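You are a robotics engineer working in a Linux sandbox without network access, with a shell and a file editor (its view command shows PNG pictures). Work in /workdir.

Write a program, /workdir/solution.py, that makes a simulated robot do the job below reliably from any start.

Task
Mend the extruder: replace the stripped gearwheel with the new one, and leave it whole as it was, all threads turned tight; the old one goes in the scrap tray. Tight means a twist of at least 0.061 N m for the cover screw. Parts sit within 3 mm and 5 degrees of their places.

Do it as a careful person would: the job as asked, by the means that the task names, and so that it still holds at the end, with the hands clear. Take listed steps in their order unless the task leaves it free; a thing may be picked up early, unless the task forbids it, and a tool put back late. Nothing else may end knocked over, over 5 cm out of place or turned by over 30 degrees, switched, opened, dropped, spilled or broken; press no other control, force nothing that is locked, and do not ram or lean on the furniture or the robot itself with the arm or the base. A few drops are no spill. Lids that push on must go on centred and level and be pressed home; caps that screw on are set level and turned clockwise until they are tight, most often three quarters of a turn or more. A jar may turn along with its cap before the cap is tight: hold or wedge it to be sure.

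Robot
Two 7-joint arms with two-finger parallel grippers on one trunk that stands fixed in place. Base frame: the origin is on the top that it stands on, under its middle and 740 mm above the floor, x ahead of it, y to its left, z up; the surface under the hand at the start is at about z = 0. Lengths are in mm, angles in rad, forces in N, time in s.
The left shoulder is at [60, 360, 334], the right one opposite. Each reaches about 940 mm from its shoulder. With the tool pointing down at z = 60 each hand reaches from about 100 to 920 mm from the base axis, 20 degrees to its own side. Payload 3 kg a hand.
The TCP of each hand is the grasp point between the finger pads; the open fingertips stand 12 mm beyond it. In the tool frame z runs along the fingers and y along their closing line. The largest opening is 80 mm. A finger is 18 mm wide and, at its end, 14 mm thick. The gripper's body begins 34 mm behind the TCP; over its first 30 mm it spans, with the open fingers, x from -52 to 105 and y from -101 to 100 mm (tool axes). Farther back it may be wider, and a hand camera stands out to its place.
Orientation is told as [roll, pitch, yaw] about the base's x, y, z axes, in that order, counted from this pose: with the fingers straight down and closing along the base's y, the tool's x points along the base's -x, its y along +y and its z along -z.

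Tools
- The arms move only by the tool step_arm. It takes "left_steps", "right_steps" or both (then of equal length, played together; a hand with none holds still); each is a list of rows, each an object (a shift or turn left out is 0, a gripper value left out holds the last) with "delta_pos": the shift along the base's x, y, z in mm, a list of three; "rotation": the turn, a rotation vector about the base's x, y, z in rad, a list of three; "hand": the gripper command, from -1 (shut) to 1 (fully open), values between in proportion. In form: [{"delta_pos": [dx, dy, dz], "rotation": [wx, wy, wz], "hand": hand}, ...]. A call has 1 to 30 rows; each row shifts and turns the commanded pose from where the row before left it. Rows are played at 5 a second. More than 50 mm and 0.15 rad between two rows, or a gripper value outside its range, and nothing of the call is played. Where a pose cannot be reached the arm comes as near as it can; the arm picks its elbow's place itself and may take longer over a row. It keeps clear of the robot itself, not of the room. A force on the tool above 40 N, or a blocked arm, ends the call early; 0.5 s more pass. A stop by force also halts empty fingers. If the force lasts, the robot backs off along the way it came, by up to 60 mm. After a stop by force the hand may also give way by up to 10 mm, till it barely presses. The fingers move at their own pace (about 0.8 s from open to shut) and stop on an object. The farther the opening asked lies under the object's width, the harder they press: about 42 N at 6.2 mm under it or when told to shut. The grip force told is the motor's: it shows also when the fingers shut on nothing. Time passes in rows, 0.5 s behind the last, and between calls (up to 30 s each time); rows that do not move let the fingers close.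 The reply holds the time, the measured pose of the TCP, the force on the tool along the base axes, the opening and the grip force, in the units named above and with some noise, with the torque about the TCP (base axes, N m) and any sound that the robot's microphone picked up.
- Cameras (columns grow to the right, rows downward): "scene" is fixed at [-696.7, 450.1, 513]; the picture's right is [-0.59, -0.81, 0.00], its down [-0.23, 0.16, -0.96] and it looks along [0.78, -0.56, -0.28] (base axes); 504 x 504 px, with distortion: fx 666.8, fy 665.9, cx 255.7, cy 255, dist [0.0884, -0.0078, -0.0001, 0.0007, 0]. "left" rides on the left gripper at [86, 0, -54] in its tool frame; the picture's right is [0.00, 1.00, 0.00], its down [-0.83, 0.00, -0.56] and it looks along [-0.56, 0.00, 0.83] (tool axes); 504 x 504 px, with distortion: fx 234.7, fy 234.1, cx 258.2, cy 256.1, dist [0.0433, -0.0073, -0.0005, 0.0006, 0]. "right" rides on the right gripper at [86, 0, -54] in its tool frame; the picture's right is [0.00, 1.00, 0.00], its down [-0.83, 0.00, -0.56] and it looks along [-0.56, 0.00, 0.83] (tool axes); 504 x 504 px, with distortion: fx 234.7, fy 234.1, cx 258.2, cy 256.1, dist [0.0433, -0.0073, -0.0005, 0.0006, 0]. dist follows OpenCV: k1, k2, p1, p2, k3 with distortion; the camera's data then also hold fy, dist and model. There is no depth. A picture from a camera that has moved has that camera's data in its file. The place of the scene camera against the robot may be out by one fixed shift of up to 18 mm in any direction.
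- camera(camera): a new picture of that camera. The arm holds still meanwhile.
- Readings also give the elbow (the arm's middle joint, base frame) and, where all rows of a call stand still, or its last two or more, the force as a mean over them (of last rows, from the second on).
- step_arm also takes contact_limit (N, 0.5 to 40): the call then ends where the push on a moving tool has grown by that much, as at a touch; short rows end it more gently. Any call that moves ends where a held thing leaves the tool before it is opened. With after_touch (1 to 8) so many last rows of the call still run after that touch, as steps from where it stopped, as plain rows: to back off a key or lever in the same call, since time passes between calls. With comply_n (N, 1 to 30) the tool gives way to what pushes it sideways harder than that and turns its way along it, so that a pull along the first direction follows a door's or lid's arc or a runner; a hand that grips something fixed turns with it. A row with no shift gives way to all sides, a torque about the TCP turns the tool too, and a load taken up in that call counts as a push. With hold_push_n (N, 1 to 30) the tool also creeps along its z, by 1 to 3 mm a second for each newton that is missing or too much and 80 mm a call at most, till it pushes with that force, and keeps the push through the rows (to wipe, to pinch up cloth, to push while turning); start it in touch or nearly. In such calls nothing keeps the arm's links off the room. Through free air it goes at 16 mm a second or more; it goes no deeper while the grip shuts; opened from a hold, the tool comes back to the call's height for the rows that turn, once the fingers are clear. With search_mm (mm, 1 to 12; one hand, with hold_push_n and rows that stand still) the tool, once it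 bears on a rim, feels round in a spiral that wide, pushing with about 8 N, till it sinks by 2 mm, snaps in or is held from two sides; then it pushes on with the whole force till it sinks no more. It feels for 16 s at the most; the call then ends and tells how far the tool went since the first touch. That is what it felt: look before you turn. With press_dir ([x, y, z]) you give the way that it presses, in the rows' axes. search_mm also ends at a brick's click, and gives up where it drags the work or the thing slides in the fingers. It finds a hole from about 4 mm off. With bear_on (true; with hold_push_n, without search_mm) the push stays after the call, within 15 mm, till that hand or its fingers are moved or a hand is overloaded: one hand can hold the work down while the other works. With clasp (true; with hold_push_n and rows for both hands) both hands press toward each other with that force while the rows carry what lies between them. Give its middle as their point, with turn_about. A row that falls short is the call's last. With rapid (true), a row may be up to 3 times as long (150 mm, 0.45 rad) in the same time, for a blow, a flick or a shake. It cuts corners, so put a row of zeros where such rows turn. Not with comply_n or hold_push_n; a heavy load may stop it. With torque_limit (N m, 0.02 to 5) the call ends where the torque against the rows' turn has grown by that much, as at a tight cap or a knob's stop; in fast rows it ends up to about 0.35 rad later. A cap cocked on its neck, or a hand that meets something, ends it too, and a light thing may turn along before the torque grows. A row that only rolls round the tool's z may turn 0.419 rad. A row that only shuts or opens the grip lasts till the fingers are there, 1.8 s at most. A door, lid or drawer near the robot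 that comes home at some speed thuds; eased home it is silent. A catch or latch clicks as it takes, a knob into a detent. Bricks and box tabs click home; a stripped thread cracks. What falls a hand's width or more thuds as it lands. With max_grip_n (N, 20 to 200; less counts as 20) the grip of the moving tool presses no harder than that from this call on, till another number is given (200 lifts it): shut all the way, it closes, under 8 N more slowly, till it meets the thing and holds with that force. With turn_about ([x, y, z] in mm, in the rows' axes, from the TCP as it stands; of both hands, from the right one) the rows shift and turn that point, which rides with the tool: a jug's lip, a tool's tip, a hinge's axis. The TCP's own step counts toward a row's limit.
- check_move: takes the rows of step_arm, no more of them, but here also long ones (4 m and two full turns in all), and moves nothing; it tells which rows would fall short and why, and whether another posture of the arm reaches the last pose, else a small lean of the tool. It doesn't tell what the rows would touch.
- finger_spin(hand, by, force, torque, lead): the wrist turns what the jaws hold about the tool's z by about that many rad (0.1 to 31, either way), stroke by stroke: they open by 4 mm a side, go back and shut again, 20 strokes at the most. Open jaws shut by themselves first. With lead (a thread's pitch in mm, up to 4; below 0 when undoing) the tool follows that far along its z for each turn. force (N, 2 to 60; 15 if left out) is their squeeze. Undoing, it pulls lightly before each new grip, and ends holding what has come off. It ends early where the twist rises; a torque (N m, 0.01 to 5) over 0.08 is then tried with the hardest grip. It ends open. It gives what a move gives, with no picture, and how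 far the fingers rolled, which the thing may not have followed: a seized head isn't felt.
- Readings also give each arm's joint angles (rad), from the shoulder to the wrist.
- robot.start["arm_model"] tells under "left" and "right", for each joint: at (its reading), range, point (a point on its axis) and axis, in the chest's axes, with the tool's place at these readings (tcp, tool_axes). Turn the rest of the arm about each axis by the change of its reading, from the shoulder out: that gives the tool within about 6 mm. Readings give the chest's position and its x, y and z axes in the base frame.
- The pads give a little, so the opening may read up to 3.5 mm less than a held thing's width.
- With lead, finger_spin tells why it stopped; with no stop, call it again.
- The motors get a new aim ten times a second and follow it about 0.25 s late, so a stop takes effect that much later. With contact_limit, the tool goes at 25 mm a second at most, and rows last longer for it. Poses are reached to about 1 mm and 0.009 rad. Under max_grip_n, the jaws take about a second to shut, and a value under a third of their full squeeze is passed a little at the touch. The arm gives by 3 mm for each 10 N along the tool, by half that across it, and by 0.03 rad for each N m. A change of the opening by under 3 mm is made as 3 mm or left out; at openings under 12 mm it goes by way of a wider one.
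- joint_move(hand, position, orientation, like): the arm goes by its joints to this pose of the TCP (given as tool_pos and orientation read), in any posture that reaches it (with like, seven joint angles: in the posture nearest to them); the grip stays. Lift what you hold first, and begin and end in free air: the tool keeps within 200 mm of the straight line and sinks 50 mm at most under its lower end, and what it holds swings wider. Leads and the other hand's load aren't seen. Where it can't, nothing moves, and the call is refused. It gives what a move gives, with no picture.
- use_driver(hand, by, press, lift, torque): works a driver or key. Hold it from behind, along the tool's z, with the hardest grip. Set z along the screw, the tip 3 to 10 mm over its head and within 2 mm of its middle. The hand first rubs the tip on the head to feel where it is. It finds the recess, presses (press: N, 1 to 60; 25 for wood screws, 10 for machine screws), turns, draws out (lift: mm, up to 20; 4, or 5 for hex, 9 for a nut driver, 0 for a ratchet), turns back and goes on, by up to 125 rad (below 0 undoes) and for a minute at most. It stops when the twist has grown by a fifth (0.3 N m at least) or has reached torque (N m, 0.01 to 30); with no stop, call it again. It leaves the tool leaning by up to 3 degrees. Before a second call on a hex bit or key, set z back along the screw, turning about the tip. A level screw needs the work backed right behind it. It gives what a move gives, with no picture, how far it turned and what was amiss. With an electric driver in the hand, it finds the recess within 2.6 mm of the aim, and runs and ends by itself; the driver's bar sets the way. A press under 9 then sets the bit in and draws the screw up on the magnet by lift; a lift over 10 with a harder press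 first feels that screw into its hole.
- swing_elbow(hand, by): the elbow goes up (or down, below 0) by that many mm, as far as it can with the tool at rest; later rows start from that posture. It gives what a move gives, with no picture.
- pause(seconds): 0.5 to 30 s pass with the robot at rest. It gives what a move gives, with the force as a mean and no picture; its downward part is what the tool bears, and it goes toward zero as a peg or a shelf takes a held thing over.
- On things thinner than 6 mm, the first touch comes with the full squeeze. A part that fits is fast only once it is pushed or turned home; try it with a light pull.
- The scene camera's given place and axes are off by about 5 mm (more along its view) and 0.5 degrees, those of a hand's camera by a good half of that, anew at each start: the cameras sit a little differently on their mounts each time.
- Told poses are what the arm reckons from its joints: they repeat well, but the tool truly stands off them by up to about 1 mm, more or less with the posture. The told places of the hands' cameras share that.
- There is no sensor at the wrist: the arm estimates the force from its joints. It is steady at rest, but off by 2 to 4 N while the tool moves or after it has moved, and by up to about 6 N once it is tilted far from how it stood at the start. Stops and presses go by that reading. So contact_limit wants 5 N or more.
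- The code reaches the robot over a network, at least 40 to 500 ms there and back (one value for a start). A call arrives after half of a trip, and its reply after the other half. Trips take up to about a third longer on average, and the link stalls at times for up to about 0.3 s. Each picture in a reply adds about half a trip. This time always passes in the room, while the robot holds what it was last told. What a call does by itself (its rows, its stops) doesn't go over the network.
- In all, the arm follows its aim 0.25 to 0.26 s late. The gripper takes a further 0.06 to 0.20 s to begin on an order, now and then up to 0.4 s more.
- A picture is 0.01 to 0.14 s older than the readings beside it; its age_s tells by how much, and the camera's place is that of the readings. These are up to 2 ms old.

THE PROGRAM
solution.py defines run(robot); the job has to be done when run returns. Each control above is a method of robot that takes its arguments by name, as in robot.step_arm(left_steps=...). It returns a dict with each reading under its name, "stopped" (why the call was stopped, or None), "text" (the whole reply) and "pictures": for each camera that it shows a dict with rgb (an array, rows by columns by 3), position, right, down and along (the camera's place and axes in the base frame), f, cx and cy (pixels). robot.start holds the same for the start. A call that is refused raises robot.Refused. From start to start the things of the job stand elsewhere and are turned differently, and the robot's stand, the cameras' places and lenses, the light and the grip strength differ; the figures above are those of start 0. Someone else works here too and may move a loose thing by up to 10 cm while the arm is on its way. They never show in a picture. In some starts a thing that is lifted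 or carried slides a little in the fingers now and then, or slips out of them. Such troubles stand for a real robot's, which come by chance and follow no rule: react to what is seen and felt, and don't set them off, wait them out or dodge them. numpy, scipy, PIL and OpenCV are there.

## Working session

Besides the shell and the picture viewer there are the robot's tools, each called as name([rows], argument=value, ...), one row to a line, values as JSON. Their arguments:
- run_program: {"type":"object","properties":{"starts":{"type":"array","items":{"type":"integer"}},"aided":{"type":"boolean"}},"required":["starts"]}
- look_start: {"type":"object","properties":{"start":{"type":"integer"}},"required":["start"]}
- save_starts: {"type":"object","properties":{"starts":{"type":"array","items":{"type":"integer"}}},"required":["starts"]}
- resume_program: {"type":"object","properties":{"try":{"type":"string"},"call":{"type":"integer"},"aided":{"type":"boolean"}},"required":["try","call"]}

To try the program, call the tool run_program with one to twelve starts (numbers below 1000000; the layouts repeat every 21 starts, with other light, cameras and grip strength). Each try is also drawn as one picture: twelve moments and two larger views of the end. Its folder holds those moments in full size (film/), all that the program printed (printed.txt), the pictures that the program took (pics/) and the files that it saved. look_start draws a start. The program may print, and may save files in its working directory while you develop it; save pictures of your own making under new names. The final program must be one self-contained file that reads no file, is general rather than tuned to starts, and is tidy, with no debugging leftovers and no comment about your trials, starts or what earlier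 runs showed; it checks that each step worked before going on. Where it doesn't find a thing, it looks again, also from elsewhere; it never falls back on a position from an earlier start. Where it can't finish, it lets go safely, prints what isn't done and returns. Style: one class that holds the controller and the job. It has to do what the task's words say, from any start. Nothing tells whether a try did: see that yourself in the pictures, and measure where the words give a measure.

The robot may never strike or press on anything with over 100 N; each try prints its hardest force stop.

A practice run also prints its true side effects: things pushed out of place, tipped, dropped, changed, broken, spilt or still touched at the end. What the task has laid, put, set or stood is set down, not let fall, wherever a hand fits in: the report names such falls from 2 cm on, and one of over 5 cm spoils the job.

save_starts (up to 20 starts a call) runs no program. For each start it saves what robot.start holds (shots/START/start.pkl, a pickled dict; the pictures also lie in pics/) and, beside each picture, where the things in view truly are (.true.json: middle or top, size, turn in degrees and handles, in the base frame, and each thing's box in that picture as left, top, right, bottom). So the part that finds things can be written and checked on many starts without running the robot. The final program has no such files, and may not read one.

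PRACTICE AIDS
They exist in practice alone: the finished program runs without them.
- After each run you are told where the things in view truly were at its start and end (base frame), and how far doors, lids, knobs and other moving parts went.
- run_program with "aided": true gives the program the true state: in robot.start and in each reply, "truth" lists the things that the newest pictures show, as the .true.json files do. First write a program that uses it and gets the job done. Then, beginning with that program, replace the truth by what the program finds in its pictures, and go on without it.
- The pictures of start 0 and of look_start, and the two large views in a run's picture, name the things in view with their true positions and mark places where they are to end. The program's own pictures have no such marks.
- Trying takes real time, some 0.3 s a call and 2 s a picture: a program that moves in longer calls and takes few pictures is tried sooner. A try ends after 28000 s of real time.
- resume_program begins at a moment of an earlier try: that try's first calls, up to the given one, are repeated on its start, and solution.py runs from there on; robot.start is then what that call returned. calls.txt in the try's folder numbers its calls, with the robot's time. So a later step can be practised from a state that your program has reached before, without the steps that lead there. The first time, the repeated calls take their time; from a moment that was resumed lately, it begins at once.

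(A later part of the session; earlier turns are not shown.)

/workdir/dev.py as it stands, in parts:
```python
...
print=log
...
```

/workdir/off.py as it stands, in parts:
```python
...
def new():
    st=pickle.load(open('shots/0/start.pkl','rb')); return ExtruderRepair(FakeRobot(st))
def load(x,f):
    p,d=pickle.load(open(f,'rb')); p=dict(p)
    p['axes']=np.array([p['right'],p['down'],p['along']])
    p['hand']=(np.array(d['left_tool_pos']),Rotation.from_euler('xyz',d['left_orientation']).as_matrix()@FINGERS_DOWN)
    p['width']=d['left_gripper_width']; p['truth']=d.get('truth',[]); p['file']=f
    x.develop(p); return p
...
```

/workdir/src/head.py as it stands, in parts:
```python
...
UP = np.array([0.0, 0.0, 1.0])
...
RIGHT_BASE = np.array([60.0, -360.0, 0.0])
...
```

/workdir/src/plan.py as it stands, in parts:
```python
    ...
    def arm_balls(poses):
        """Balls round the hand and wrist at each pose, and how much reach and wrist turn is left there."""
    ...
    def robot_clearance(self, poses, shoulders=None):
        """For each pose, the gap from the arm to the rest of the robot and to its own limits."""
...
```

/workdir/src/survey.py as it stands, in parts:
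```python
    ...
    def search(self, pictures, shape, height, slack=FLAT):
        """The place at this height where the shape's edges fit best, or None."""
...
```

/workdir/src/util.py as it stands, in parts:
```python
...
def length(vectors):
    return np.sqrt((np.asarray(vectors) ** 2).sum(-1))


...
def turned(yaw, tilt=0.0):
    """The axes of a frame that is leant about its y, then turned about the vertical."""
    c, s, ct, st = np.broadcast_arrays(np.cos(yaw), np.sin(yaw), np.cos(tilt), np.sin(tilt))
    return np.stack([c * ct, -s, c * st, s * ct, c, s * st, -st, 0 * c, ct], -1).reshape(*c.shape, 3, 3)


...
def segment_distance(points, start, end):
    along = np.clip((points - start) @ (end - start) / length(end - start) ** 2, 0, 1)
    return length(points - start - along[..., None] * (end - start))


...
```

```bash
cd /workdir && cat src/vision.py src/survey.py src/gear.py; cat dev.py; cat ed.py
```

```text
    # ------------------------------------------------------------------ seeing

    def picture(self):
        picture = dict(self.robot.camera(camera="left")["pictures"]["left"])
        picture["axes"] = np.array([picture["right"], picture["down"], picture["along"]])
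        picture["hand"] = (np.array(self.state["left_tool_pos"]), self.measured_frame())
        picture["width"] = self.width
        self.develop(picture)
        return picture

    def develop(self, picture):
        """Add the colour-balanced image, and a mask of what the hand itself does not hide."""
        rgb = picture["rgb"].astype(np.float32)
        if self.balance is None:
            grey = rgb[(rgb.min(2) > 0.7 * rgb.max(2)) & (rgb.max(2) < 240)].mean(0)
            self.balance = grey.mean() / grey
        picture["image"] = rgb * self.balance
        picture["clear"] = np.ones(rgb.shape[:2], np.float32)
        tcp, frame = picture["hand"]
        for box in FINGER_BOXES + [(-25, 25, -40, 102, -50, -34)]:
            corners = grid(*np.reshape(box, (3, 2))) + [0, picture["width"] / 2, 0]
            for side in ([1, 1, 1], [1, -1, 1]):
                hull = cv2.convexHull(self.project(picture, corners * side @ frame.T + tcp).round().astype(np.int32))
                cv2.fillConvexPoly(picture["clear"], hull, 0)
        picture["clear"] = cv2.erode(picture["clear"], np.ones((5, 5)), borderValue=0)

    def past_load(self, picture):
        """The picture without the part that the held thing hides."""
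        tcp, frame = picture["hand"]
        clear = picture["clear"].copy()
        if len(self.load):
            hull = cv2.convexHull(self.project(picture, self.load @ frame.T + tcp).round().astype(np.int32))
            cv2.fillConvexPoly(clear, hull, 0)
        return {**picture, "clear": cv2.erode(clear, np.ones((5, 5)))}

    def camera_place(self, picture, mount=None):
        """The camera's position and axes, corrected for how it sits on its mount."""
        mount = self.mount if mount is None else mount
        return picture["position"] + mount[:3] @ picture["axes"], cv2.Rodrigues(mount[3:].copy())[0] @ picture["axes"]

    def project(self, picture, points, mount=None):
        position, axes = self.camera_place(picture, mount)
        local = (points - position) @ axes.T
        depth = np.maximum(local[..., 2], 0.3 * length(local) + 1e-6)
        x, y = local[..., 0] / depth, local[..., 1] / depth
        k1, k2, p1, p2, k3 = picture.get("dist", np.zeros(5))
        r2 = np.minimum(x * x + y * y, 3)
        gain = 1 + r2 * (k1 + r2 * (k2 + r2 * k3))
        return np.stack([picture["cx"] + picture["f"] * (x * gain + 2 * p1 * x * y + p2 * (r2 + 2 * x * x)),
                         picture["cy"] + picture.get("fy", picture["f"]) * (y * gain + 2 * p2 * x * y + p1 * (r2 + 2 * y * y))], -1)

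    def bench_maps(self, pictures, shade, height):
        """What each picture shows on a level plane over the bench, and where it shows anything."""
        points = np.dstack([BENCH, np.full(BENCH.shape[:2], height)])
        pixels = [self.project(picture, points) for picture in pictures]
        return (np.array([sample(shade(picture["image"]), at) for picture, at in zip(pictures, pixels)]),
                np.array([sample(picture["clear"], at) > 0.9 for picture, at in zip(pictures, pixels)]))

    def find_edges(self, picture, edges, points, axes, reach):
        """Where each edge point shows, within reach pixels: the pixel, the normal in the picture, and a weight."""
        pixels, normals = self.project(picture, points), edges[:, 3:6] @ axes.T
        across = self.project(picture, points + 0.3 * normals) - pixels
        along = unit(self.project(picture, points + 0.3 * np.cross(normals, axes[:, 2])) - pixels)
        across = unit(across - (across * along).sum(1)[:, None] * along)
        steps = np.arange(-reach - 1, reach + 1.01, 0.5)
        line = pixels[:, None] + steps[:, None] * across[:, None]
        profile = sum(sample(picture["image"], line + side * along[:, None]) for side in (-0.8, 0, 0.8)) / 3
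        profile = (profile * edges[:, None, 6:9]).sum(-1) * 70 / (profile.mean((1, 2))[:, None] + 15)
        fall = np.maximum(profile[:, :-4] - profile[:, 4:], 0) * (sample(picture["clear"], line).min(1) > 0.5)[:, None]
        steps = steps[2:-2]
        peak = steps[(fall * np.exp(-0.5 * (steps / (1.2 * reach)) ** 2)).argmax(1)]
        near = (np.abs(steps - peak[:, None]) < 1.6) * fall
        near = np.maximum(near - 0.5 * near.max(1, keepdims=True), 0) + 1e-9
        found = pixels + across * ((near * steps).sum(1) / near.sum(1))[:, None]
        facing = (edges[:, 3:5] * unit((self.camera_place(picture)[0] - points) @ axes[:, :2])).sum(1)
        shown = (sample(picture["clear"], pixels[:, None])[:, 0] > 0.5) & (edges[:, 9] < facing) & (facing < edges[:, 10])
        return found, across, shown * np.clip((2 * near.max(1) - 4) / 10, 0, 1), shown

    def fit(self, pictures, edges, place, slack=FLAT, reach=8, calibrate=False):
        """Fit a shape's edges to the pictures, from a guess at its place.

        slack tells how far the guess may be off, as a shift and a turn along its own axes.
        Returns the place, and for each picture the share of the edges that were seen.
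        """
        slack = np.r_[slack, self.mount_slack]
        mount = self.mount

        def posed(change):
            change = change * slack
            origin, axes = place[0] + place[1] @ change[:3], place[1] @ cv2.Rodrigues(change[3:6].copy())[0]
            return edges[:, :3] @ axes.T + origin, origin, axes, mount + change[6:]

        def misses(change):
            points, _, _, trial_mount = posed(change)
            return [((self.project(picture, points, trial_mount) - pixels) * across).sum(1)
                    for picture, (pixels, across, _, _) in zip(pictures, found)]

        change = np.zeros(len(slack))
        for pixels_off in [reach] * 2 + [r for r in (6, 4, 3) if r < reach] + [2, 2]:
            points, _, axes, self.mount = posed(change)
            found = [self.find_edges(picture, edges, points, axes, pixels_off) for picture in pictures]
            weights = np.concatenate([weight for _, _, weight, _ in found])
            for _ in range(3):
                miss = np.concatenate(misses(change))
                slopes = np.stack([(np.concatenate(misses(change + 1e-3 * step)) - miss) / 1e-3 if free else 0 * miss
                                   for step, free in zip(np.eye(len(slack)), slack)], 1)
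                weighed = slopes.T * weights / (1 + (miss / (0.25 * pixels_off)) ** 2)
                change = change - np.linalg.solve(weighed @ slopes + np.eye(len(slack)), weighed @ miss + change)
        _, origin, axes, self.mount = posed(change)
        seen = [((np.abs(miss) < 0.9) * weight).sum() / max(shown.sum(), 40)
                for miss, (_, _, weight, shown) in zip(misses(change), found)]
        self.mount = self.mount if calibrate else mount
        return (origin, axes), np.array(seen)

    def fit_either_way(self, pictures, edges, place, slack=FLAT, reach=10):
        """The better of the fits from this place and from half a turn on."""
        return max((self.fit(pictures, edges, (place[0], place[1] @ turned(yaw)), slack, reach) for yaw in (0, np.pi)),
                   key=lambda fit: fit[1].sum())

    def confirm(self, edges, place):
        """Where a thing is by one picture from here, or None if it is not about where it was noted."""
        found, seen = self.fit([self.past_load(self.picture())], edges, place, reach=9)
        return found if seen[0] > (0.25 if length(found[0] - place[0]) < 1.5 else 0.45) else None

    def screw_lifts(self, pictures, place):
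        """How far each screw stands above its seat in the cover, by where the far rim of its head shows."""
        lifts = np.arange(-1, 9, 0.1)
        scores = 0
        for picture in pictures:
            green = tint(picture["image"], GREEN)
            tops = (SCREWS[:, None] + lifts[:, None] * UP) @ place[1].T + place[0]
            away = place[0] - self.camera_place(picture)[0]
            arc = turned(np.arctan2(away[1], away[0]) + np.linspace(-1, 1, 9))[:, :, 0]
            inside, outside = (sample(green, self.project(picture, tops.reshape(-1, 1, 3) + radius * arc)) for radius in (3.8, 5.0))
            scores = scores + (outside - inside).mean(1).reshape(2, -1)
        return lifts[scores.argmax(1)]

    # ------------------------------------------------------------------ finding things on the bench

    def search(self, pictures, shape, height, slack=FLAT):
        """The place at this height where the shape's edges fit best, or None."""
        maps, shown = self.bench_maps(pictures, lambda image: tint(image, shape.colour), height + shape.top)
        mask = ((maps > 0.2) | ~shown).all(0) & shown.any(0)
        best, best_seen = None, 0.5
        for contour in cv2.findContours(np.uint8(mask), cv2.RETR_EXTERNAL, cv2.CHAIN_APPROX_SIMPLE)[0]:
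            corners = cv2.boxPoints(cv2.minAreaRect(BENCH[contour[:, 0, 1], contour[:, 0, 0]].astype(np.float32)))
            long, short = sorted(np.diff(corners[:3], axis=0), key=length, reverse=True)
            if not (0.75 < length(long) / shape.size[0] < 1.7 and 0.75 < length(short) / shape.size[1] < 2):
                continue
            guess = np.r_[corners.mean(0), height], turned(np.arctan2(long[1], long[0]))
            place, seen = self.fit_either_way(pictures, shape.edges, guess, slack)
            if np.sort(seen)[-2:].mean() > best_seen:
                best, best_seen = place, np.sort(seen)[-2:].mean()
        return best

    def find_driver(self, pictures, colour):
        """The x and y of an upright driver with a handle of this colour, or None."""
        layers = []
        for height in (90, 105, 120, 135):
            maps, shown = self.bench_maps(pictures, lambda image: np.float32(tint(image, colour) > 0.55), height)
            narrow = np.array([blurred(layer, 2.5) - 0.8 * blurred(layer, 10) for layer in maps])
            layers.append(np.where(shown, narrow, 1).min(0) * (shown.sum(0) > 1))
        edges = DRIVER.copy()
        edges[:, 6:9] = np.sign(edges[:, 6:7]) * colour
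        for guess in peaks(np.min(layers, 0) + np.mean(layers, 0), 0.5, 4):
            place, seen = self.fit(pictures, edges, (np.r_[guess, DRIVER_TOP], np.eye(3)), [6, 6, 2, 0, 0, 0], 6)
            if np.sort(seen)[-2:].mean() > 0.5:
                return place[0][:2]
        return None

    def find_leaflet(self, pictures):
        """The middle and the heading of the long, white edge on which the leaflet stands, or None."""
        maps, shown = self.bench_maps(pictures, lambda image: np.log(image.min(2) + 10), 2.0)
        smooth = np.array([cv2.blur(layer, (3, 3)) for layer in maps])
        steps = np.clip(np.roll(smooth, -2, 1) - np.roll(smooth, 2, 1), -0.3, 0.3)
        steps = np.float32(mean_where(steps, np.roll(shown, -4, 1) & np.roll(shown, 4, 1)))
        whiter = np.clip(np.roll(smooth, -4, 1) - np.roll(smooth, 9, 1), -0.3, 0.3)
        steps += mean_where(whiter, np.roll(shown, -6, 1) & np.roll(shown, 11, 1))
        best, best_score = None, 0.2
        for yaw in np.arange(-0.6, 0.6, 0.01):
            points = BENCH[200, 220] + (BENCH[120:280] - BENCH[200, 220]) @ turned(yaw)[:2, :2].T
            score = cv2.blur(sample(steps, (points - BENCH[0, 0])[..., ::-1] / 2), (210, 1), borderType=cv2.BORDER_CONSTANT)
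            if score.max() > best_score:
                best, best_score = (points.reshape(-1, 2)[score.argmax()], yaw), score.max()
        return best

    def roundness(self, pictures):
        """A map of how much each spot of the bench looks like the middle of a gearwheel."""
        score = np.zeros(BENCH.shape[:2])
        for height in (15.0, 23.0):
            maps, shown = self.bench_maps(pictures, lambda image: np.log(image.mean(2) + 15), height)
            offsets = grid(np.arange(-9, 10), np.arange(-9, 10)).reshape(19, 19, 2)
            rim = np.exp(-0.5 * ((length(offsets) - 6.3) / 0.8) ** 2)
            twice = np.exp(2j * np.arctan2(offsets[..., 0], offsets[..., 1])) * rim / rim.sum()
            rounds = []
            for layer in maps:
                slope = cv2.Sobel(layer, -1, 1, 0) + 1j * cv2.Sobel(layer, -1, 0, 1)
                lines = slope ** 2 / (np.abs(slope) ** 2 + 0.3 ** 2)
                rounds.append(cv2.filter2D(lines.real, -1, twice.real) + cv2.filter2D(lines.imag, -1, twice.imag))
            inside = np.array([blurred(mask, 4) > 0.97 for mask in shown])
            score = np.maximum(score, (np.array(rounds) * inside).sum(0) / (inside.sum(0) + 0.5))
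        return score

    def changes(self, before, after):
        """A map of how much each spot of the bench has changed between two sets of pictures from the same poses."""
        def detail(image):
            shade = np.log(image.mean(2) + 15)
            return blurred(shade, 0.8) - blurred(shade, 6)

        (old, shown), (new, also_shown) = (self.bench_maps(pictures, detail, DISC_MIDDLE) for pictures in (before, after))
        count = min(len(before), len(after))
        shown = shown[:count] & also_shown[:count]
        return np.exp(mean_where(np.log([blurred(np.abs(a - b), 3) + 0.01 for a, b in zip(old, new)]), shown)) * (shown.sum(0) > 1)

    def bare_bench(self, pictures):
        """A map of how far each spot is from the nearest edge or colour, in mm."""
        shades, shown = self.bench_maps(pictures, lambda image: np.log(blurred(image.mean(2), 1) + 15), 1.0)
        slopes = np.array([np.hypot(cv2.Sobel(layer, -1, 1, 0), cv2.Sobel(layer, -1, 0, 1)) for layer in shades])
        colours, _ = self.bench_maps(pictures, lambda image: np.ptp(blurred(image, 1), axis=2) / (image.mean(2) + 15), 1.0)
        bare = ((slopes < 0.2) & (colours < 0.25) & shown).sum(0) >= np.maximum(shown.sum(0) - 1, 2)
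        return 2 * cv2.distanceTransform(np.uint8(cv2.medianBlur(np.uint8(bare), 3)), cv2.DIST_L2, 3)

    # ------------------------------------------------------------------ seeing a gearwheel

    @staticmethod
    def line_map(picture, sigma):
        """For each pixel, the products of the shade's slopes, whatever the contrast there."""
        shade = np.log(blurred(picture["image"].mean(2), 0.5) + 12)
        x, y = cv2.Sobel(shade, -1, 1, 0, scale=1 / 8), cv2.Sobel(shade, -1, 0, 1, scale=1 / 8)
        contrast = 0.5 * (x * x + y * y + blurred(x * x + y * y, 2)) + 0.02 ** 2
        return blurred(np.dstack([x * x, 2 * x * y, y * y]) / contrast[..., None], sigma)

    def gear_scores(self, picture, lines, middles, axes):
        """How well the picture's lines agree with a gearwheel that has its disc at each middle, along each axis."""
        radius, angle, height = GEAR_MARKS[:, :3].T
        outward, around = turned(angle)[:, :, 0], turned(angle)[:, :, 1]
        view = unit(self.camera_place(picture)[0] - middles)
        rise = (view * axes).sum(1)[:, None]
        front = unit(view - rise * axes)
        frames = np.stack([front, np.cross(axes, front), axes], 1)
        points = middles[:, None] + (radius[:, None] * outward + (height - DISC_MIDDLE)[:, None] * UP) @ frames
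        ways = (GEAR_MARKS[:, 3:4] * outward + GEAR_MARKS[:, 4:5] * around + GEAR_MARKS[:, 5:6] * UP) @ frames
        pixels = self.project(picture, points)
        u, v = np.moveaxis(unit(self.project(picture, points + 0.3 * ways) - pixels), -1, 0)
        strength = (sample(lines, pixels) * np.stack([v * v, -u * v, u * u], -1)).sum(-1)
        facing = GEAR_MARKS[:, 6] * np.cos(angle) * np.sqrt(1.001 - rise ** 2) + GEAR_MARKS[:, 7] * rise + GEAR_MARKS[:, 8]
        return (strength * (3 * facing).clip(0, 1)) @ GEAR_MARKS[:, 9]

    def fit_gear(self, pictures, middles, axes, slack, frame=np.eye(3)):
        """Fit a gearwheel to the pictures, from guesses at its disc's middle and its axis. Returns its place and a score.

        slack tells how far the best guess may be off: a shift along the frame's axes, and a turn about them.
        """
        middles, axes = np.atleast_2d(middles, axes)
        guesses, changes, spread = np.arange(len(middles)), np.zeros((len(middles), 6)), 1.0
        for sigma in (2.0, 1.3, 0.8, 0.5):
            maps = [self.line_map(picture, sigma) for picture in pictures]
            for _ in range(4):
                parents = self.random.integers(len(guesses), size=250)
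                guesses = np.r_[guesses, guesses[parents]]
                changes = np.vstack([changes, changes[parents] + self.random.normal(0, spread, (250, 6)) * (np.array(slack) > 0)])
                shifts, turns = ((changes * slack).reshape(-1, 2, 3) @ frame.T).transpose(1, 0, 2)
                tried = middles[guesses] + shifts, Rotation.from_rotvec(turns).apply(axes[guesses])
                scores = np.mean([self.gear_scores(picture, lines, *tried) for picture, lines in zip(pictures, maps)], 0)
                best = np.argsort(0.02 * length(changes) ** 2 - scores)[:int(8 + 30 * spread)]
                guesses, changes, spread = guesses[best], changes[best], 0.78 * spread
        middle, axis = tried[0][best[0]], tried[1][best[0]]
        return (middle - DISC_MIDDLE * axis, turned(np.arctan2(axis[1], axis[0]), np.arccos(min(axis[2], 1)))), scores[best[0]]

    def gear_near(self, pictures, point):
        """The place and the score of the gearwheel that fits best near the point, however it lies."""
        middles = point + grid(np.arange(-9, 10, 2.25), np.arange(-9, 10, 2.25), [0, 3.5, 8])
        best = None
        for leans in GEAR_LEANS:
            axes = np.unique(turned(*grid(np.arange(18) * np.pi / 9, leans).T)[:, :, 2].round(6), axis=0)
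            pairs = grid(np.arange(len(middles)), np.arange(len(axes)))
            fit = self.fit_gear(pictures, middles[pairs[:, 0]], unit(axes)[pairs[:, 1]], [1.5, 1.5, 2, 0.12, 0.12, 0.12])
            best = max(best or fit, fit, key=lambda fit: fit[1])
            if best[1] > GEAR_PLAIN:
                break
        return best

    def brownness(self, pictures, place):
        """How brown a gearwheel is: the stripped one is, the new one is grey."""
        points = grid([-8, 0, 8], [-8, 0, 8], [8, 14]) @ place[1].T + place[0]
        return np.median([sample(tint(picture["image"], BRASS), self.project(picture, points[None])) for picture in pictures])


import builtins, pickle, traceback, time, inspect
_LOG=open('log.txt','w')
np.set_printoptions(suppress=True,precision=2,linewidth=200)
def log(*a): builtins.print(*a,file=_LOG,flush=True)
print=log
SHORT={'gearwheel':'new','extruder body':'body','extruder cover':'cov','cover screw':'scr','stripped gearwheel':'old','scrap tray':'tray','red hex driver':'drv'}
def fmt(v):
    if isinstance(v,tuple) and len(v)==2 and getattr(v[1],'shape',0)==(3,3):
        e=np.degrees(Rotation.from_matrix(v[1]).as_euler('xyz')); return f'<{np.round(v[0],1).tolist()} {np.round(e,1).tolist()}>'.replace(', ',',')
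    if isinstance(v,(tuple,list)): return '('+' '.join(fmt(u) for u in v[:8])+')'
    if isinstance(v,dict): return f"pic{v.get('n','')}"
    if isinstance(v,np.ndarray): return str(np.round(v,2).tolist()).replace(', ',',') if v.size<13 else f'a{v.shape}'
    if isinstance(v,float): return f'{v:.2f}'
    return str(v)[:60]
class Spy:
    def __init__(s,robot): s._r=robot; s.start=robot.start; s.Refused=robot.Refused; s.n=0; s.truth=[]; s.t=0
    def __getattr__(s,name):
        def f(**k):
            s.n+=1
            rep=getattr(s._r,name)(**k)
            s.truth=rep.get('truth') or s.truth; s.t=rep.get('t',s.t)
            odd={a:b for a,b in rep.items() if b and not a.startswith(('left_','right_','chest','left joints','right joints')) and a not in('t','text','pictures','truth','arm_model','taken','stops so far') and not (name=='check_move' and 'short' not in a)}
            odd={a:b for a,b in odd.items() if not a.startswith('stopped in')}
            if odd: log(f'    ! call {s.n} t={s.t} {name}',str(odd).replace('the force on the tool changed by as much as was asked','touch').replace("; the commanded pose now lies on the row's line, as far along as the tool got",'')[:200],*([rep['left_tool_pos'],rep['left_contact_force']] if 'left_tool_pos' in rep else []))
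            if name=='joint_move': log(f'    joint_move t={s.t}',rep['right_joint angles'][:3])
            return rep
        return f
class Dev(ExtruderRepair):
    depth=0; pics=0; seen={}
    def picture(self):
        p=super().picture(); self.pics+=1; p['n']=self.pics
        tag=[f.function for f in inspect.stack()[1:9] if f.function not in('w','<listcomp>','look_at','picture','<genexpr>')][0]
        T=self.robot.truth; out=[]
        for t in T:
            if t['name'] in SHORT:
                k=SHORT[t['name']]; d=f"{[int(v) for v in t['centre']]}y{t['yaw']:.0f}t{t['tilt']}".replace(' ','')
                if k=="scr": k+=str(sum(u["name"]==t["name"] and (u["centre"][0]+2*u["centre"][1]<t["centre"][0]+2*t["centre"][1]) for u in T))
                if self.seen.get(k)!=d: out.append(k[:3]+d)
                self.seen[k]=d
        log('  '*self.depth+f'pic{self.pics} call {self.robot.n} t={self.robot.t} {fmt(self.measured())} w={self.width}',*out)
        d={k:v for k,v in self.state.items() if k not in('pictures','text')}; d.update(truth=T,mount=self.mount,held=self.held,load=self.load,extruder=self.extruder,balance=self.balance,yaw=self.measured()[3])
        pickle.dump(({k:v for k,v in p.items() if k not in('image','clear','past load')},d),open(f'p{self.pics:03d}_{tag}.pkl','wb'))
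        p['truth']=T
        return p
    def grip(self,opening):
        if opening and 4<self.width<10: _LOG.write(f"[{self.width} {self.state['left_torque'][2]}]")
        return super().grip(opening)
def trace(name,args=True,enter=False):
    f=getattr(Dev,name)
    def w(self,*a,**k):
        if enter: log('  '*self.depth+f'> {name} call {self.robot.n} t={self.robot.t}',fmt(a) if args and a else '')
        self.depth+=1; t0=time.process_time()
        try: r=f(self,*a,**k)
        finally: self.depth-=1
        dt=time.process_time()-t0
        if not enter or r is not None: log('  '*self.depth+name,fmt(a) if args and not enter else '','=',fmt(r),f'cpu {dt:.0f}' if dt>3 else '')
        return r
    setattr(Dev,name,w)
for n in 'approach search fit hold gear_spots fit_gear brownness screw_lifts sight_held_gear'.split(): trace(n,False)
for n in 'lower'.split(): trace(n)
for n in 'find_cover withdraw find_extruder take_off_cover scrap_old_gear fit_new_gear put_on_cover tighten_screws turn_screw grip_cover survey shift_extruder grip_gear insert_gear feel_home find_gear set_aside put_in_tray'.split():
    if hasattr(Dev,n): trace(n,n in('turn_screw','find_gear','shift_extruder'),True)
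_ns=Dev.note_surroundings
def quiet(self):
    global log
    l=log; log=lambda *a:None
    try: _ns(self)
    finally: log=l
    log('  '*self.depth+'around',*[k[:3]+fmt(v[0][:2]) for k,v in self.obstacles.items() if k in('red driver','leaflet','tray')])
Dev.note_surroundings=quiet
def run(robot):
    x=Dev(Spy(robot))
    try: x.run()
    except Exception: log(traceback.format_exc())
    log('mount',x.mount*[1,1,1,57.3,57.3,57.3]); log('END',x.robot.n,x.robot.t)
import sys
def rep(f,a,b,n=1):
    p=f'src/{f}.py'; s=open(p).read()
    assert s.count(a)==n,(f,a[:60],s.count(a))
    open(p,'w').write(s.replace(a,b))
def method(f,name,new):
    """replace a whole method"""
    import re
    p=f'src/{f}.py'; s=open(p).read()
    m=re.search(r'^    def '+name+r'\(.*?(?=^    def |^    @|^    # ---|\Z)',s,re.S|re.M); assert m,name
    tail='\n\n' if m.end()<len(s) else '\n'
    open(p,'w').write(s[:m.start()]+(new.strip('\n')+tail if new.strip() else '')+s[m.end():])
```

```bash
cd /workdir && cat t5.py; echo ------; cat t6.py; echo -----; cat x2.py; echo ----; cat off.py; cat v.sh; W=170 ./v.sh 033_start49 'put_on_cover' 'tighten_screws' | tail -45
```

```text
exec(open('off.py').read())
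import re,collections
D=[d for f in glob.glob('runs/035*/probe.pkl') for d in pickle.load(open(f,'rb'))]
x=new(); rows=[]
for rj,lj,a,g,rep in D:
    P=a+(g-a)*np.arange(1,31)[:,None]/30; c=x.robot_clearance(P,[rj[0]])
    if rep:
        k=int(re.search(r'row (\d+)',rep)[1])-1; why=re.search(r'\(row \d+: ([^;]*)',rep)[1]; why=re.sub(r' \(1 is.*','',why)
        rows.append((why,c[:k+1].min(),P[k],rj[0],k))
    else: rows.append(('ok',c.min(),P[c.argmin()],rj[0],30))
for why,n in collections.Counter(r[0] for r in rows).most_common(9):
    v=np.array([r[1] for r in rows if r[0]==why]); print(n,why,np.percentile(v,[5,25,50,75,95]).round(0))
for lo,hi in((-12,-5),(-5,0),(0,5),(5,10),(10,15),(15,25),(25,40),(40,200)):
    s=[r for r in rows if lo<=r[1]<hi]; print(lo,hi,len(s),'refused',sum(r[0]!='ok' for r in s))
bad=[r for r in rows if r[0]!='ok' and r[1]>10]
for why in set(r[0] for r in bad):
    b=[r for r in bad if r[0]==why]
    if len(b)>3:
        print(why,len(b))
        for r in b[::max(1,len(b)//12)]: print('   ',round(r[1]),r[2].round(1),r[3],r[4])
------
exec(open('off.py').read())
import re,collections
from scipy.optimize import least_squares
D={}
for f in sorted(glob.glob('runs/03[5-9]*/probe.pkl')):
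    for d in pickle.load(open(f,'rb')): D[(round(d[0][0],1),*d[3].round(1))]=d
D=list(D.values()); print(len(D),'unique',sum(bool(d[4]) for d in D),'refused')
x=new()
def parts(P,sh):
    balls,radii,gap=x.arm_balls(P); top=RIGHT_BASE+334*UP; lobe=turned(sh)[:,1]
    return dict(sh=segment_distance(balls,top+62*lobe,top-79*lobe)-70-radii,base=segment_distance(balls,RIGHT_BASE,RIGHT_BASE+107*UP)-101-radii,pole=segment_distance(balls,0*UP,900*UP)-45-radii,
      col=segment_distance(balls,RIGHT_BASE+107*UP,top)-60-radii),balls
C=collections.defaultdict(list)
for rj,lj,a,g,rep in D:
    if not rep: continue
    k=int(re.search(r'row (\d+)',rep)[1])-1; P=a+(g-a)*np.array([[k+0.5]])/30; p,b=parts(P,rj[0]); o=min(p,key=lambda o:p[o].min()); i=p[o][0].argmin()
    C[('body' if 'body' in rep else 'arm',o,int(i))].append((p[o][0,i],*(b[0,i]-RIGHT_BASE*(o!='pole')),rj[0]))
for k,v in sorted(C.items()):
    v=np.array(v); print(k,len(v),np.percentile(v[:,0],[10,50,90]).round(0),'at',v[:,1:4].mean(0).round(),'+-',v[:,1:4].std(0).round())
-----
def run(robot):
    x=ExtruderRepair(Spy(robot)); rs=np.random.default_rng(int(robot.start['pictures']['left']['f']*100)); out=[]
    global log
    say=log; log=lambda *a:None
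    try:
        lift = (450 - x.state["right_tool_pos"][2]) / 6
        x.call("step_arm", right_steps=[{"delta_pos": [0, 0, lift]}] * 6)
        x.move(np.r_[x.aim[:2], 380, x.aim[3:]]); x.opening=37
        for sh in rs.permutation([0.4,0.0,0.8,-0.4])[:3]:
            x.move(np.r_[270,-60,300,x.aim[3],0]); x.park_right_arm(sh)
            yaws=np.array([0.3,-0.8,-1.9,-3.0,-4.1])+rs.uniform(-.3,.3)
            for yaw in (yaws if x.aim[3]>-2 else yaws[::-1]):
                why=x.move(np.r_[235,-160,260,yaw,0],step=18)
                say(sh,yaw,why,x.state['left_elbow'],x.state['left_joint angles'])
                G=rs.uniform([-70,-330,20,yaw-1.0,-0.5],[190,0,170,yaw+1.0,0.85],(3000,5))
                G=G[x.robot_clearance(G)>-8]; n=0
                for g in G:
                    P=x.aim+(g-x.aim)*np.arange(1,31)[:,None]/30
                    if x.robot_clearance(P).min()<-12: continue
                    rep=robot.check_move(left_steps=x.rows(P)[0]).get("left hand would fall short")
                    out.append((x.state['right_joint angles'],x.state['left_joint angles'],x.aim.copy(),g,rep)); n+=1
                    if n>=45: break
    except Exception: say(traceback.format_exc())
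    pickle.dump(out,open('probe.pkl','wb')); say('END',len(out))
----
# offline harness: builds the class from src/ and loads saved pictures
import pickle,glob,time,os,sys
PARTS=[n for n in 'head util shapes init motion plan vision survey gear job tail'.split() if os.path.exists(f'src/{n}.py')]
exec(''.join(open(f'src/{n}.py').read() for n in PARTS))
np.set_printoptions(suppress=True,precision=2,linewidth=170)
class FakeRobot:
    def __init__(s,st): s.start=st
def new():
    st=pickle.load(open('shots/0/start.pkl','rb')); return ExtruderRepair(FakeRobot(st))
def load(x,f):
    p,d=pickle.load(open(f,'rb')); p=dict(p)
    p['axes']=np.array([p['right'],p['down'],p['along']])
    p['hand']=(np.array(d['left_tool_pos']),Rotation.from_euler('xyz',d['left_orientation']).as_matrix()@FINGERS_DOWN)
    p['width']=d['left_gripper_width']; p['truth']=d.get('truth',[]); p['file']=f
    x.develop(p); return p
def true(p,name):
    T=[t for t in p['truth'] if t['name']==name]; return T[0] if T else None
def overlay(x,p,pts,s=3,half=90,gain=1.4,mask=True,centre=None):
    uv=x.project(p,pts); c=np.round(uv.mean(0) if centre is None else x.project(p,centre)).astype(int); o=np.clip(c-half,0,504-2*half)
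    im=p['rgb'][o[1]:o[1]+2*half,o[0]:o[0]+2*half,::-1]
    im=cv2.convertScaleAbs(cv2.resize(im,None,fx=s,fy=s,interpolation=cv2.INTER_CUBIC),alpha=gain)
    if mask:
        m=cv2.resize(p['clear'][o[1]:o[1]+2*half,o[0]:o[0]+2*half],None,fx=s,fy=s)<0.5; im[m,0]=np.minimum(im[m,0].astype(int)+50,255)
    for u,v in (uv-o+0.5)*s-0.5: cv2.circle(im,(int(u*16),int(v*16)),10,(255,0,255),-1,cv2.LINE_AA,4)
    cv2.putText(im,p['file'][5:-4],(2,12),0,0.4,(0,255,255)); return im
def sheet(ims,cols,name='tmp/m.png'):
    ims=list(ims)
    while len(ims)%cols: ims.append(0*ims[0])
    cv2.imwrite(name,np.vstack([np.hstack(ims[i:i+cols]) for i in range(0,len(ims),cols)]))
def pts_of(edges,place): return edges[:,:3]@place[1].T+place[0]
def ld(f,x=None):
    x=x or new(); p,d=pickle.load(open(f,'rb')); x.mount=d['mount']; x.mount_slack=np.zeros(6); x.balance=d['balance']; x.load=d['load']
    return x,load(x,f),d
import json
def raw(x,run,n,width=80):
    j=json.load(open(f'runs/{run}/pics/{n:03d}_left.json')); p={k:(np.array(v) if isinstance(v,list) else v) for k,v in j.items()}
    p['rgb']=cv2.imread(f'runs/{run}/pics/{n:03d}_left.png')[...,::-1].copy(); p['axes']=np.array([p['right'],p['down'],p['along']])
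    C=np.array([[0,1,0],[-0.83,0,-0.5576],[-0.5576,0,0.83]]); F=p['axes'].T@C
    p['hand']=(p['position']-F@CAMERA_PLACE,F); p['width']=width; p['file']=f'runs/{run}/{n}....'; x.develop(p); return p
def mapimg(m,s=2,x0=0,x1=440,y0=-560,y1=160):
    i0,i1,j0,j1=(x0+80)//2,(x1+80)//2,(y0+720)//2,(y1+720)//2
    return cv2.resize(np.uint8(np.clip(m[i0:i1,j0:j1],0,255))[::-1,::-1],None,fx=s,fy=s,interpolation=cv2.INTER_NEAREST)
def mappt(p,s=2,x1=440,y1=160): return int((y1-p[1])/2*s),int((x1-p[0])/2*s)
#!/bin/bash
# v.sh run from-pattern [to-pattern] : compact log view
sed -n "/$2/,${3:+/$3/}${3:-\$}p" runs/$1/log.txt 2>/dev/null | head -0
if [ -z "$3" ]; then sed -n "/$2/,\$p" runs/$1/log.txt; else sed -n "/$2/,/$3/p" runs/$1/log.txt; fi | grep -v -E "^ +File|\^\^|~~~|try: |^ *approach  = \[|around |raise Runtime|Traceback" | sed -e 's/\[0.0,0.0,\(-\?[0-9.]*\)\]/\1/g; s/^ *//; s/ call [0-9]*//; s/  */ /g; s/-0\.0\b/0/g; s/\b0\.0\b/0/g' | cut -c1-${W:-170}
pic41 t=414.5 [290.5,-59.8,379.7,0,0.45] w=37.2
pic42 t=417.3 [299.5,-299.7,344.7,0,0.35] w=37.2 scr[177,94,13]y-46t0
pic43 t=423.6 [260.3,-179.8,379.6,-3.09,0.36] w=37.2 scr[123,93,13]y16t0
fit = (<[253.1,-153.2,78.3] 90.1> [0.76,0.61,0.5]) 
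fit = (<[253.1,-153.2,78.3] -89.9> [0.76,0.61,0.5]) 
search = <[253.1,-153.2,78.3] -89.9> 
pic44 t=428.7 [252.2,-185.7,101.4,-1.59,0.4] w=37.2
fit = (<[252.6,-153.7,78.3] -90.3> [0.83]) 
> find_cover t=428.7 
pic45 t=432.8 [149.6,72.5,71.2,-1.59,0.21] w=37.2
pic46 t=437.6 [128.1,95.6,71.1,-3.19,0.2] w=37.2
fit = (<[150.6,94.0,16.1] [-0.9,0.3,-179.2]> [0.83,0.71]) 
fit = (<[150.6,94.0,16.1] [0.8,-0.4,0.8]> [0.69,0.57]) 
> grip_cover t=437.6 
pic47 t=440.9 [150.7,93.5,41.4,-3.12,0] w=56.1
fit = (<[150.3,93.9,16.1] [-0.9,0.3,-179.0]> [0.66]) 
lower ([150.32,93.9,15.59,-3.12,0]) = 0.11 
hold = True 
grip_cover = True 
pic48 t=451.6 [252.5,-153.5,105.5,-1.56,0] w=39.4 cov[252,-153,98]y-90t0 scr[253,-127,103]y43t0 scr[253,-181,103]y105t0
fit = (<[252.5,-153.3,106.0] [-0.1,-0.5,-90.1]> [0.64]) 
fit = (<[252.5,-153.2,106.0] [0,-0.5,-90.1]> [0.64]) 
> feel_home t=452.9 
! t=456.4 step_arm {'stopped': "stopped in row 6 (left hand): touch"} [252.5, -153.8, 82.2] [-1.2, 0.7, -0.6]
lower ([252.52,-153.89,77.79,-1.56,0.01] 2 9) = 4.41 
! t=462.8 step_arm {'stopped': "stopped in row 10 (left hand): touch"} [252.7, -154.8, 80.6] [-1.6, 0.4, 1.7]
lower ([252.53,-154.89,77.79,-1.56,0.01] 2 9) = 2.81 
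! t=464.5 step_arm {'stopped': "stopped in row 5 (left hand): touch"} [252.4, -154.9, 80.4] [-0.7, 1.0, 0.9]
! t=468.6 step_arm {'stopped': "stopped in row 6 (left hand): touch"} [252.6, -153.1, 85.3] [0.6, -0.2, 1.9]
lower ([252.51,-152.69,77.79,-1.56,0.01] 2 9) = 7.51 
! t=472.3 step_arm {'stopped': "stopped in row 6 (left hand): touch"} [253.7, -154.4, 85.3] [-1.8, -0.3, 1.2]
lower ([253.52,-154.08,77.79,-1.56,0.01] 2 9) = 7.51 
! t=476.0 step_arm {'stopped': "stopped in row 6 (left hand): touch"} [251.6, -154.4, 85.2] [-0.7, 0.2, 0.1]
lower ([251.52,-154.1,77.79,-1.56,0.01] 2 9) = 7.41 
! t=479.7 step_arm {'stopped': "stopped in row 5 (left hand): touch"} [251.5, -153.1, 85.3] [-0.8, -1.0, 1.1]
lower ([251.51,-153.1,77.79,-1.56,0.01] 2 9) = 7.51 
! t=483.2 step_arm {'stopped': "stopped in row 5 (left hand): touch"} [253.6, -153.2, 85.1] [0.3, 0.8, 2.6]
lower ([253.51,-153.28,77.79,-1.56,0.01] 2 9) = 7.31 
! t=486.9 step_arm {'stopped': "stopped in row 6 (left hand): touch"} [252.0, -152.7, 85.4] [-2.0, 0, 0.3]
lower ([252.3,-152.09,77.79,-1.56,0.01] 2 9) = 7.61 
! t=491.2 step_arm {'stopped': "stopped in row 9 (left hand): touch"} [252.8, -156.0, 80.5] [-1.6, 0.4, 1.7]
lower ([253.13,-155.48,77.79,-1.56,0.01] 2 9) = 2.71 
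! t=493.5 step_arm {'stopped': "stopped in row 8 (left hand): touch"} [252.6, -155.7, 78.5] [-1.1, 1.2, 1.8]
feel_home = True 
> tighten_screws t=496.1 
```

```bash
cd /workdir && for d in runs/02[4-9]* runs/03[0-4]*; do [ -f $d/log.txt ] && echo "$(basename $d): cover $(grep -E 'lower \(.* 2 9\)' $d/log.txt | sed 's/.*= //' | tr -d '\n') | gear $(grep -E 'lower \(.* 2 11\)' $d/log.txt | sed 's/.*= //' | tr -d '\n')"; done; python3 t6.py
```

```text
024_start6: cover  | gear 
025_start6: cover  | gear 
026_start1: cover  | gear 
026_start21: cover  | gear 
026_start23: cover  | gear 
026_start6: cover  | gear 
027_start1: cover  | gear 
027_start21: cover  | gear 
027_start28: cover  | gear 
027_start6: cover  | gear 6.40 
028_start1: cover 2.48 -0.12  | gear 6.51 7.91 0.81 
028_start2: cover  | gear 
028_start21: cover  | gear 
028_start6: cover  | gear 
029_start1: cover  | gear 
029_start2: cover  | gear 
029_start21: cover  | gear 
030_start13: cover -0.25  | gear 6.67 
030_start17: cover 6.70 3.80  | gear 7.25 7.15 7.25 7.05 7.15 7.15 6.95 6.25 -0.11 
030_start2: cover 6.10 6.00 6.00 6.00 6.10 6.30 6.30 1.70  | gear 7.57 7.07 7.57 7.67 0.57 
030_start9: cover 4.63  | gear 6.74 
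031_start19: cover  | gear 
031_start3: cover  | gear 
031_start7: cover  | gear 
031_start8: cover  | gear 
033_start49: cover 4.41 2.81 7.51 7.51 7.41 7.51 7.31 7.61 2.71  | gear 0.49 
033_start50: cover  | gear 
033_start52: cover 0.46  | gear 0.59 
033_start53: cover -0.10  | gear -0.14 
033_start54: cover  | gear 
033_start56: cover  | gear 
033_start57: cover 0.40  | gear 0.55 
033_start66: cover  | gear 
676 unique 143 refused
('arm', 'base', 6) 1 [1. 1. 1.] at [ 33.  81. 192.] +- [0. 0. 0.]
('arm', 'base', 9) 1 [-3. -3. -3.] at [ 83. 124. 152.] +- [0. 0. 0.]
('arm', 'col', 0) 3 [3. 4. 6.] at [ 46.  64. 214.] +- [26. 16.  5.]
('arm', 'col', 1) 1 [-2. -2. -2.] at [ 58.  53. 261.] +- [0. 0. 0.]
('arm', 'col', 6) 1 [10. 10. 10.] at [ 80.  43. 224.] +- [0. 0. 0.]
('arm', 'col', 7) 1 [7. 7. 7.] at [ 84.  24. 244.] +- [0. 0. 0.]
('arm', 'col', 8) 1 [-24. -24. -24.] at [ 30.  42. 258.] +- [0. 0. 0.]
('arm', 'col', 13) 1 [5. 5. 5.] at [ 96.  60. 262.] +- [0. 0. 0.]
('arm', 'pole', 15) 19 [-5.  2. 14.] at [ 36. -97. 369.] +- [35.  7. 24.]
('arm', 'sh', 1) 11 [ 5. 17. 18.] at [ 91. 133. 324.] +- [10. 15. 16.]
('arm', 'sh', 7) 4 [17. 18. 23.] at [ 72. 150. 321.] +- [16. 18. 17.]
('arm', 'sh', 10) 6 [-7. -1. 11.] at [ 53. 126. 286.] +- [45. 28. 18.]
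('arm', 'sh', 11) 4 [ 1. 13. 17.] at [ 76. 155. 326.] +- [29. 29. 17.]
('arm', 'sh', 12) 5 [14. 17. 20.] at [ 76. 177. 340.] +- [16. 12. 22.]
('arm', 'sh', 13) 19 [-1.  6. 16.] at [ 60. 154. 337.] +- [30. 28. 27.]
('body', 'base', 0) 10 [ 6. 12. 16.] at [ 81.  77. 161.] +- [32. 32. 15.]
('body', 'base', 1) 1 [8. 8. 8.] at [ 67. 107. 135.] +- [0. 0. 0.]
('body', 'base', 6) 18 [ 5. 10. 14.] at [ 70.  91. 150.] +- [30. 22. 29.]
('body', 'base', 7) 1 [5. 5. 5.] at [ 71. 102. 126.] +- [0. 0. 0.]
('body', 'base', 8) 3 [ 7.  9. 10.] at [ 69.  97. 124.] +- [21. 19. 21.]
('body', 'base', 9) 14 [ 5.  7. 25.] at [ 94. 126. 152.] +- [33. 24. 23.]
('body', 'col', 6) 1 [10. 10. 10.] at [ 83.  34. 218.] +- [0. 0. 0.]
('body', 'col', 8) 1 [14. 14. 14.] at [ 25.  86. 251.] +- [0. 0. 0.]
('body', 'pole', 15) 10 [-8.  2. 11.] at [ 47. -89. 306.] +- [35. 16. 31.]
('body', 'sh', 8) 1 [18. 18. 18.] at [ 13. 128. 267.] +- [0. 0. 0.]
('body', 'sh', 10) 1 [19. 19. 19.] at [133.  35. 275.] +- [0. 0. 0.]
('body', 'sh', 11) 1 [0. 0. 0.] at [ 41. 148. 291.] +- [0. 0. 0.]
('body', 'sh', 12) 1 [9. 9. 9.] at [116. 136. 297.] +- [0. 0. 0.]
('body', 'sh', 13) 2 [2. 4. 5.] at [-14. 134. 264.] +- [23. 12.  9.]
```

```bash
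cd /workdir && W=170 ./v.sh 033_start49 '> take_off_cover' '> put_on_cover' | grep -v "^!" | grep -E "fit =|^>|bod|lower" | cut -c1-150 | tail -40; W=170 ./v.sh 033_start49 '> tighten_screws' | head -8; echo; W=170 ./v.sh 030_start2 '> put_on_cover' '> turn_screw' | grep -v "^!" | cut -c1-150;  W=170 ./v.sh 030_start2 '> tighten_screws' | head -6
```

```text
fit = (<[253.1,-154.9,78.3] -90.1> [0.78]) 
lower ([253.18,-127.88,92.3,-4.75,0]) = 0.50 
pic10 t=137.8 [251.6,-154.9,136.9,0.01,-0.2] w=16.3 cov[253,-154,70]y-90t0 scr[253,-128,80]y44t0 scr[253,-181,75]y-90t0 old[253,-159,62]y-90t0 bod[253
fit = (<[252.2,-153.7,78.3] -90.4> [0.86]) 
> turn_screw t=137.8 (1 6.35)
fit = (<[252.8,-153.4,78.3] -89.7> [0.34]) 
lower ([252.97,-180.4,92.9,-4.75,0]) = -0.10 
pic12 t=224.4 [250.8,-153.6,137.2,0,-0.2] w=16.3 cov[252,-154,70]y-90t0 scr[252,-127,80]y43t0 scr[253,-181,80]y105t0 old[252,-159,62]y-90t0 bod[252,-1
fit = (<[251.9,-153.2,78.3] -90.0> [0.79]) 
> survey t=224.4 
> grip_cover t=236.5 
fit = (<[252.1,-153.9,78.3] -90.2> [0.83]) 
lower ([252.13,-153.93,77.8,-1.57,0]) = 0.10 
fit = (<[252.2,-154.1,106.6] [-0.2,-0.5,-90.2]> [0.62]) 
fit = (<[252.2,-153.8,106.8] [-0.3,-0.4,-90.2]> [0.62]) 
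> set_aside t=251.9 
fit = (<[149.9,93.9,40.0] [-0.6,0.3,-179.8]> [0.38]) 
fit = (<[150.1,93.9,40.2] [-0.8,0.3,-179.8]> [0.38]) 
lower ([149.7,93.6,15.16,-3.14,0.01] 8 12) = 0.34 
> scrap_old_gear t=266.5 
fit = (<[252.3,-153.7,78.3] -90.1> [0.9]) 
> find_gear t=270.6 (stripped gearwheel)
> grip_gear t=277.8 
lower ([252.05,-158.75,66.55,-1.6,0]) = -0.15 
> put_in_tray t=295.7 
fit = (<[248.1,-4.6,26.0] 89.9> [0.98]) 
lower ([247.8,-4.52,24.86,-4.3,0] 6 10) = 0.34 
> find_gear t=312.4 (stripped gearwheel)
> fit_new_gear t=320.0 
fit = (<[252.3,-153.2,78.3] -89.8> [0.64]) 
> find_gear t=323.6 (new gearwheel)
> grip_gear t=331.9 
lower ([141.09,-218.95,21.78,-2.1,-0.1]) = 0.12 
> insert_gear t=350.9 
fit = (<[252.5,-153.9,78.3] -90.3> [0.7]) 
> feel_home t=356.8 
lower ([252.68,-157.62,67.31,-1.57,-0.1] 2 11) = 0.49 
fit = (<[252.7,-153.7,78.3] -90.1> [0.81]) 
> find_gear t=369.0 (new gearwheel)
> put_on_cover t=390.7 
> tighten_screws t=496.1 
> turn_screw t=496.1 (0 -6.50)
pic49 t=502.8 [252.5,-127.7,114.1,0.66,0] w=16.5 new[252,-160,62]y-77t0 cov[252,-156,70]y-90t0 scr[252,-128,80]y45t0 scr[252,-182,80]y106t0 bod[252,-155,37]y-90t0
fit = (<[252.3,-155.0,78.3] -89.3> [0.78]) 
lower ([252.01,-127.97,96.7,0.65,0]) = -0.50 
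[6.4 0.05][6.4 0.02][6.4 0.02][6.4 0.1][6.4 0.06][6.4 -0.02][6.8 0.2][6.6 0.07] turn_screw = False 
pic50 t=582.0 [253.8,-155.1,137.1,-3.19,-0.2] w=15.6 new[253,-159,62]y-77t0 cov[252,-154,70]y-90t0 scr[252,-128,75]y151t0
fit = (<[252.8,-154.4,78.3] -90.4> [0.55]) 

> put_on_cover t=484.9 
pic45 t=491.7 [276.6,-367.9,106.7,0.41,0.2] w=37.4
fit = (<[257.8,-376.0,78.3] -89.6> [0.79]) 
pic46 t=494.7 [152.3,-189.5,70.6,0.41,0.2] w=37.4
fit = (<[132.7,-198.8,15.3] 1.3> [0.86]) 
> grip_cover t=494.7 
approach = None 
pic47 t=502.8 [132.2,-198.9,40.9,-1.54,0] w=80.0
fit = (<[132.5,-200.3,15.3] 1.1> [0.71]) 
lower ([132.53,-200.26,14.8,-1.55,0]) = 0.30 
hold = True 
grip_cover = True 
pic48 t=513.8 [257.8,-376.4,106.4,-3.11,0] w=69.4 cov[260,-376,99]y-88t0 scr[259,-349,104]y-84t0 scr[260,-403,105]y-173t0
fit = (<[259.7,-376.2,107.6] [0.6,-0.5,-88.8]> [0.2]) 
> feel_home t=515.0 
lower ([257.53,-376.0,78.3,-3.12,0.01] 2 9) = 6.10 
lower ([257.13,-375.81,78.3,-3.12,0.01] 2 9) = 6.00 
lower ([258.13,-375.79,78.3,-3.12,0.01] 2 9) = 6.00 
lower ([257.72,-375.4,78.3,-3.12,0.01] 2 9) = 6.00 
lower ([256.72,-375.42,78.3,-3.12,0.01] 2 9) = 6.10 
lower ([258.53,-375.58,78.3,-3.12,0.01] 2 9) = 6.30 
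lower ([257.92,-375.19,78.3,-3.12,0.01] 2 9) = 6.30 
lower ([256.15,-376.63,78.3,-3.12,0.01] 2 9) = 1.70 
feel_home = True 
> tighten_screws t=549.8 
> turn_screw t=549.8 (0 -6.50)
> tighten_screws t=549.8 
> turn_screw t=549.8 (0 -6.50)
pic49 t=554.7 [257.6,-348.5,113.6,-1.99,0] w=16.1 new[258,-381,62]y115t0 cov[257,-376,70]y-90t0 scr[257,-349,80]y-84t0 scr[258,-403,80]y-169t0 bod[257,-376,37]y-89t0
fit = (<[257.4,-376.6,78.3] -89.5> [0.7]) 
lower ([257.2,-349.64,96.7,-2.0,0]) = 0.20 
[6.2 0.05][6.2 -0.01][6.2 0.02][6.2 0.11][6.2 0.01][6.2 -0.02][6.2 0.05][6.2 -0.06][6.2 -0.03][6.2 -0.08][6.2 0.04][6.2 0.04][6.2 -0.14][6.2 -0.08][6.2 0.04][6.2 -0.12][6
```

```bash
cd /workdir && cat > t7.py <<'EOF'
exec(open('off.py').read())
import re
from scipy.optimize import minimize
D={}
for f in sorted(glob.glob('runs/03[5-9]*/probe.pkl')):
    for d in pickle.load(open(f,'rb')): D[(round(d[0][0],1),*d[3].round(1))]=d
D=list(D.values()); x=new()
OK=[];BAD=[]
for rj,lj,a,g,rep in D:
    P=a+(g-a)*np.arange(1,31)[:,None]/30; k=int(re.search(r'row (\d+)',rep)[1])-1 if rep else 30
    c=x.robot_clearance(P,[rj[0]])
    OK+=[(*p,rj[0]) for p,cc in zip(P[:k],c[:k]) if cc<35]
    if rep: BAD.append((*P[k],rj[0]))
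REAL=[]
for f in glob.glob('runs/0[23][0-9]*/p[0-9]*.pkl'):
    try: p,d=pickle.load(open(f,'rb'))
    except Exception: continue
    if 'yaw' in d and 'right_joint angles' in d and int(f[5:8])>=28:
        q=np.r_[d['left_tool_pos'],d['yaw'],d['left_orientation'][1]]
        if x.robot_clearance(q[None],[d['right_joint angles'][0]])[0]<35: REAL.append((*q,d['right_joint angles'][0]))
pickle.dump((OK,BAD,REAL),open('tmp/armdata.pkl','wb')); print(len(OK),len(BAD),len(REAL))
EOF
python3 t7.py
cat > t8.py <<'EOF'
exec(open('off.py').read())
from scipy.optimize import minimize
OK,BAD,REAL=[np.array(v) for v in pickle.load(open('tmp/armdata.pkl','rb'))]; x=new()
def prep(A): b,r,g=x.arm_balls(A[:,:5]); return b,r,turned(A[:,5])[:,None,:,1]
S=[prep(A) for A in (OK,BAD,REAL)]
grp=np.array([0,0,1,1,1,1,0,0,2,3,4,5,5,6,7,7])
def model(s,p):
    b,r,lobe=s; r=r+p[grp]; top=RIGHT_BASE+334*UP
    al=np.clip(((b-top)*lobe).sum(-1),-79-p[8],62+p[9])
    sh=length(b-top-al[...,None]*lobe)-70-p[10]-r
    base=segment_distance(b,RIGHT_BASE,RIGHT_BASE+(107+p[11])*UP)-101-p[12]-r
    col=segment_distance(b,RIGHT_BASE,top)-55-p[13]-r
    pole=segment_distance(b,0*UP,900*UP)-45-p[14]-r
    return np.min([sh,base,col,pole],0).min(1)
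def loss(p):
    o,b,r=[model(s,p) for s in S]; sp=lambda v:np.log1p(np.log1p(np.exp(np.clip(v/2,-30,30))))
    return sp(-o).sum()*0.6+sp(-r).sum()*0.6+sp(b).sum()+(p**2).sum()/200
def show(p):
    o,b,r=[model(s,p) for s in S]; print(p.round(),'ok<0',(o<0).sum(),'ok<-5',(o<-5).sum(),'real<1.5',(r<1.5).sum(),np.sort(r)[:6].round(),'bad>0',(b>0).sum(),'bad>5',(b>5).sum(),'bad>12',(b>12).sum())
show(np.zeros(15)); p=minimize(loss,np.zeros(15),method='Powell',options=dict(maxfev=2500)).x; show(p)
EOF
python3 t8.py
```

```text
7216 143 410
[0. 0. 0. 0. 0. 0. 0. 0. 0. 0. 0. 0. 0. 0. 0.] ok<0 309 ok<-5 118 real<1.5 2 [-32. -32.   3.   3.   5.   6.] bad>0 114 bad>5 87 bad>12 38
[  1.  -0. -12.  -2. -14.   3.   1. -15.   0.  24. -10.   4.   6.   5. -16.] ok<0 53 ok<-5 12 real<1.5 4 [-1. -1. -1.  1.  2.  4.] bad>0 76 bad>5 25 bad>12 10
```

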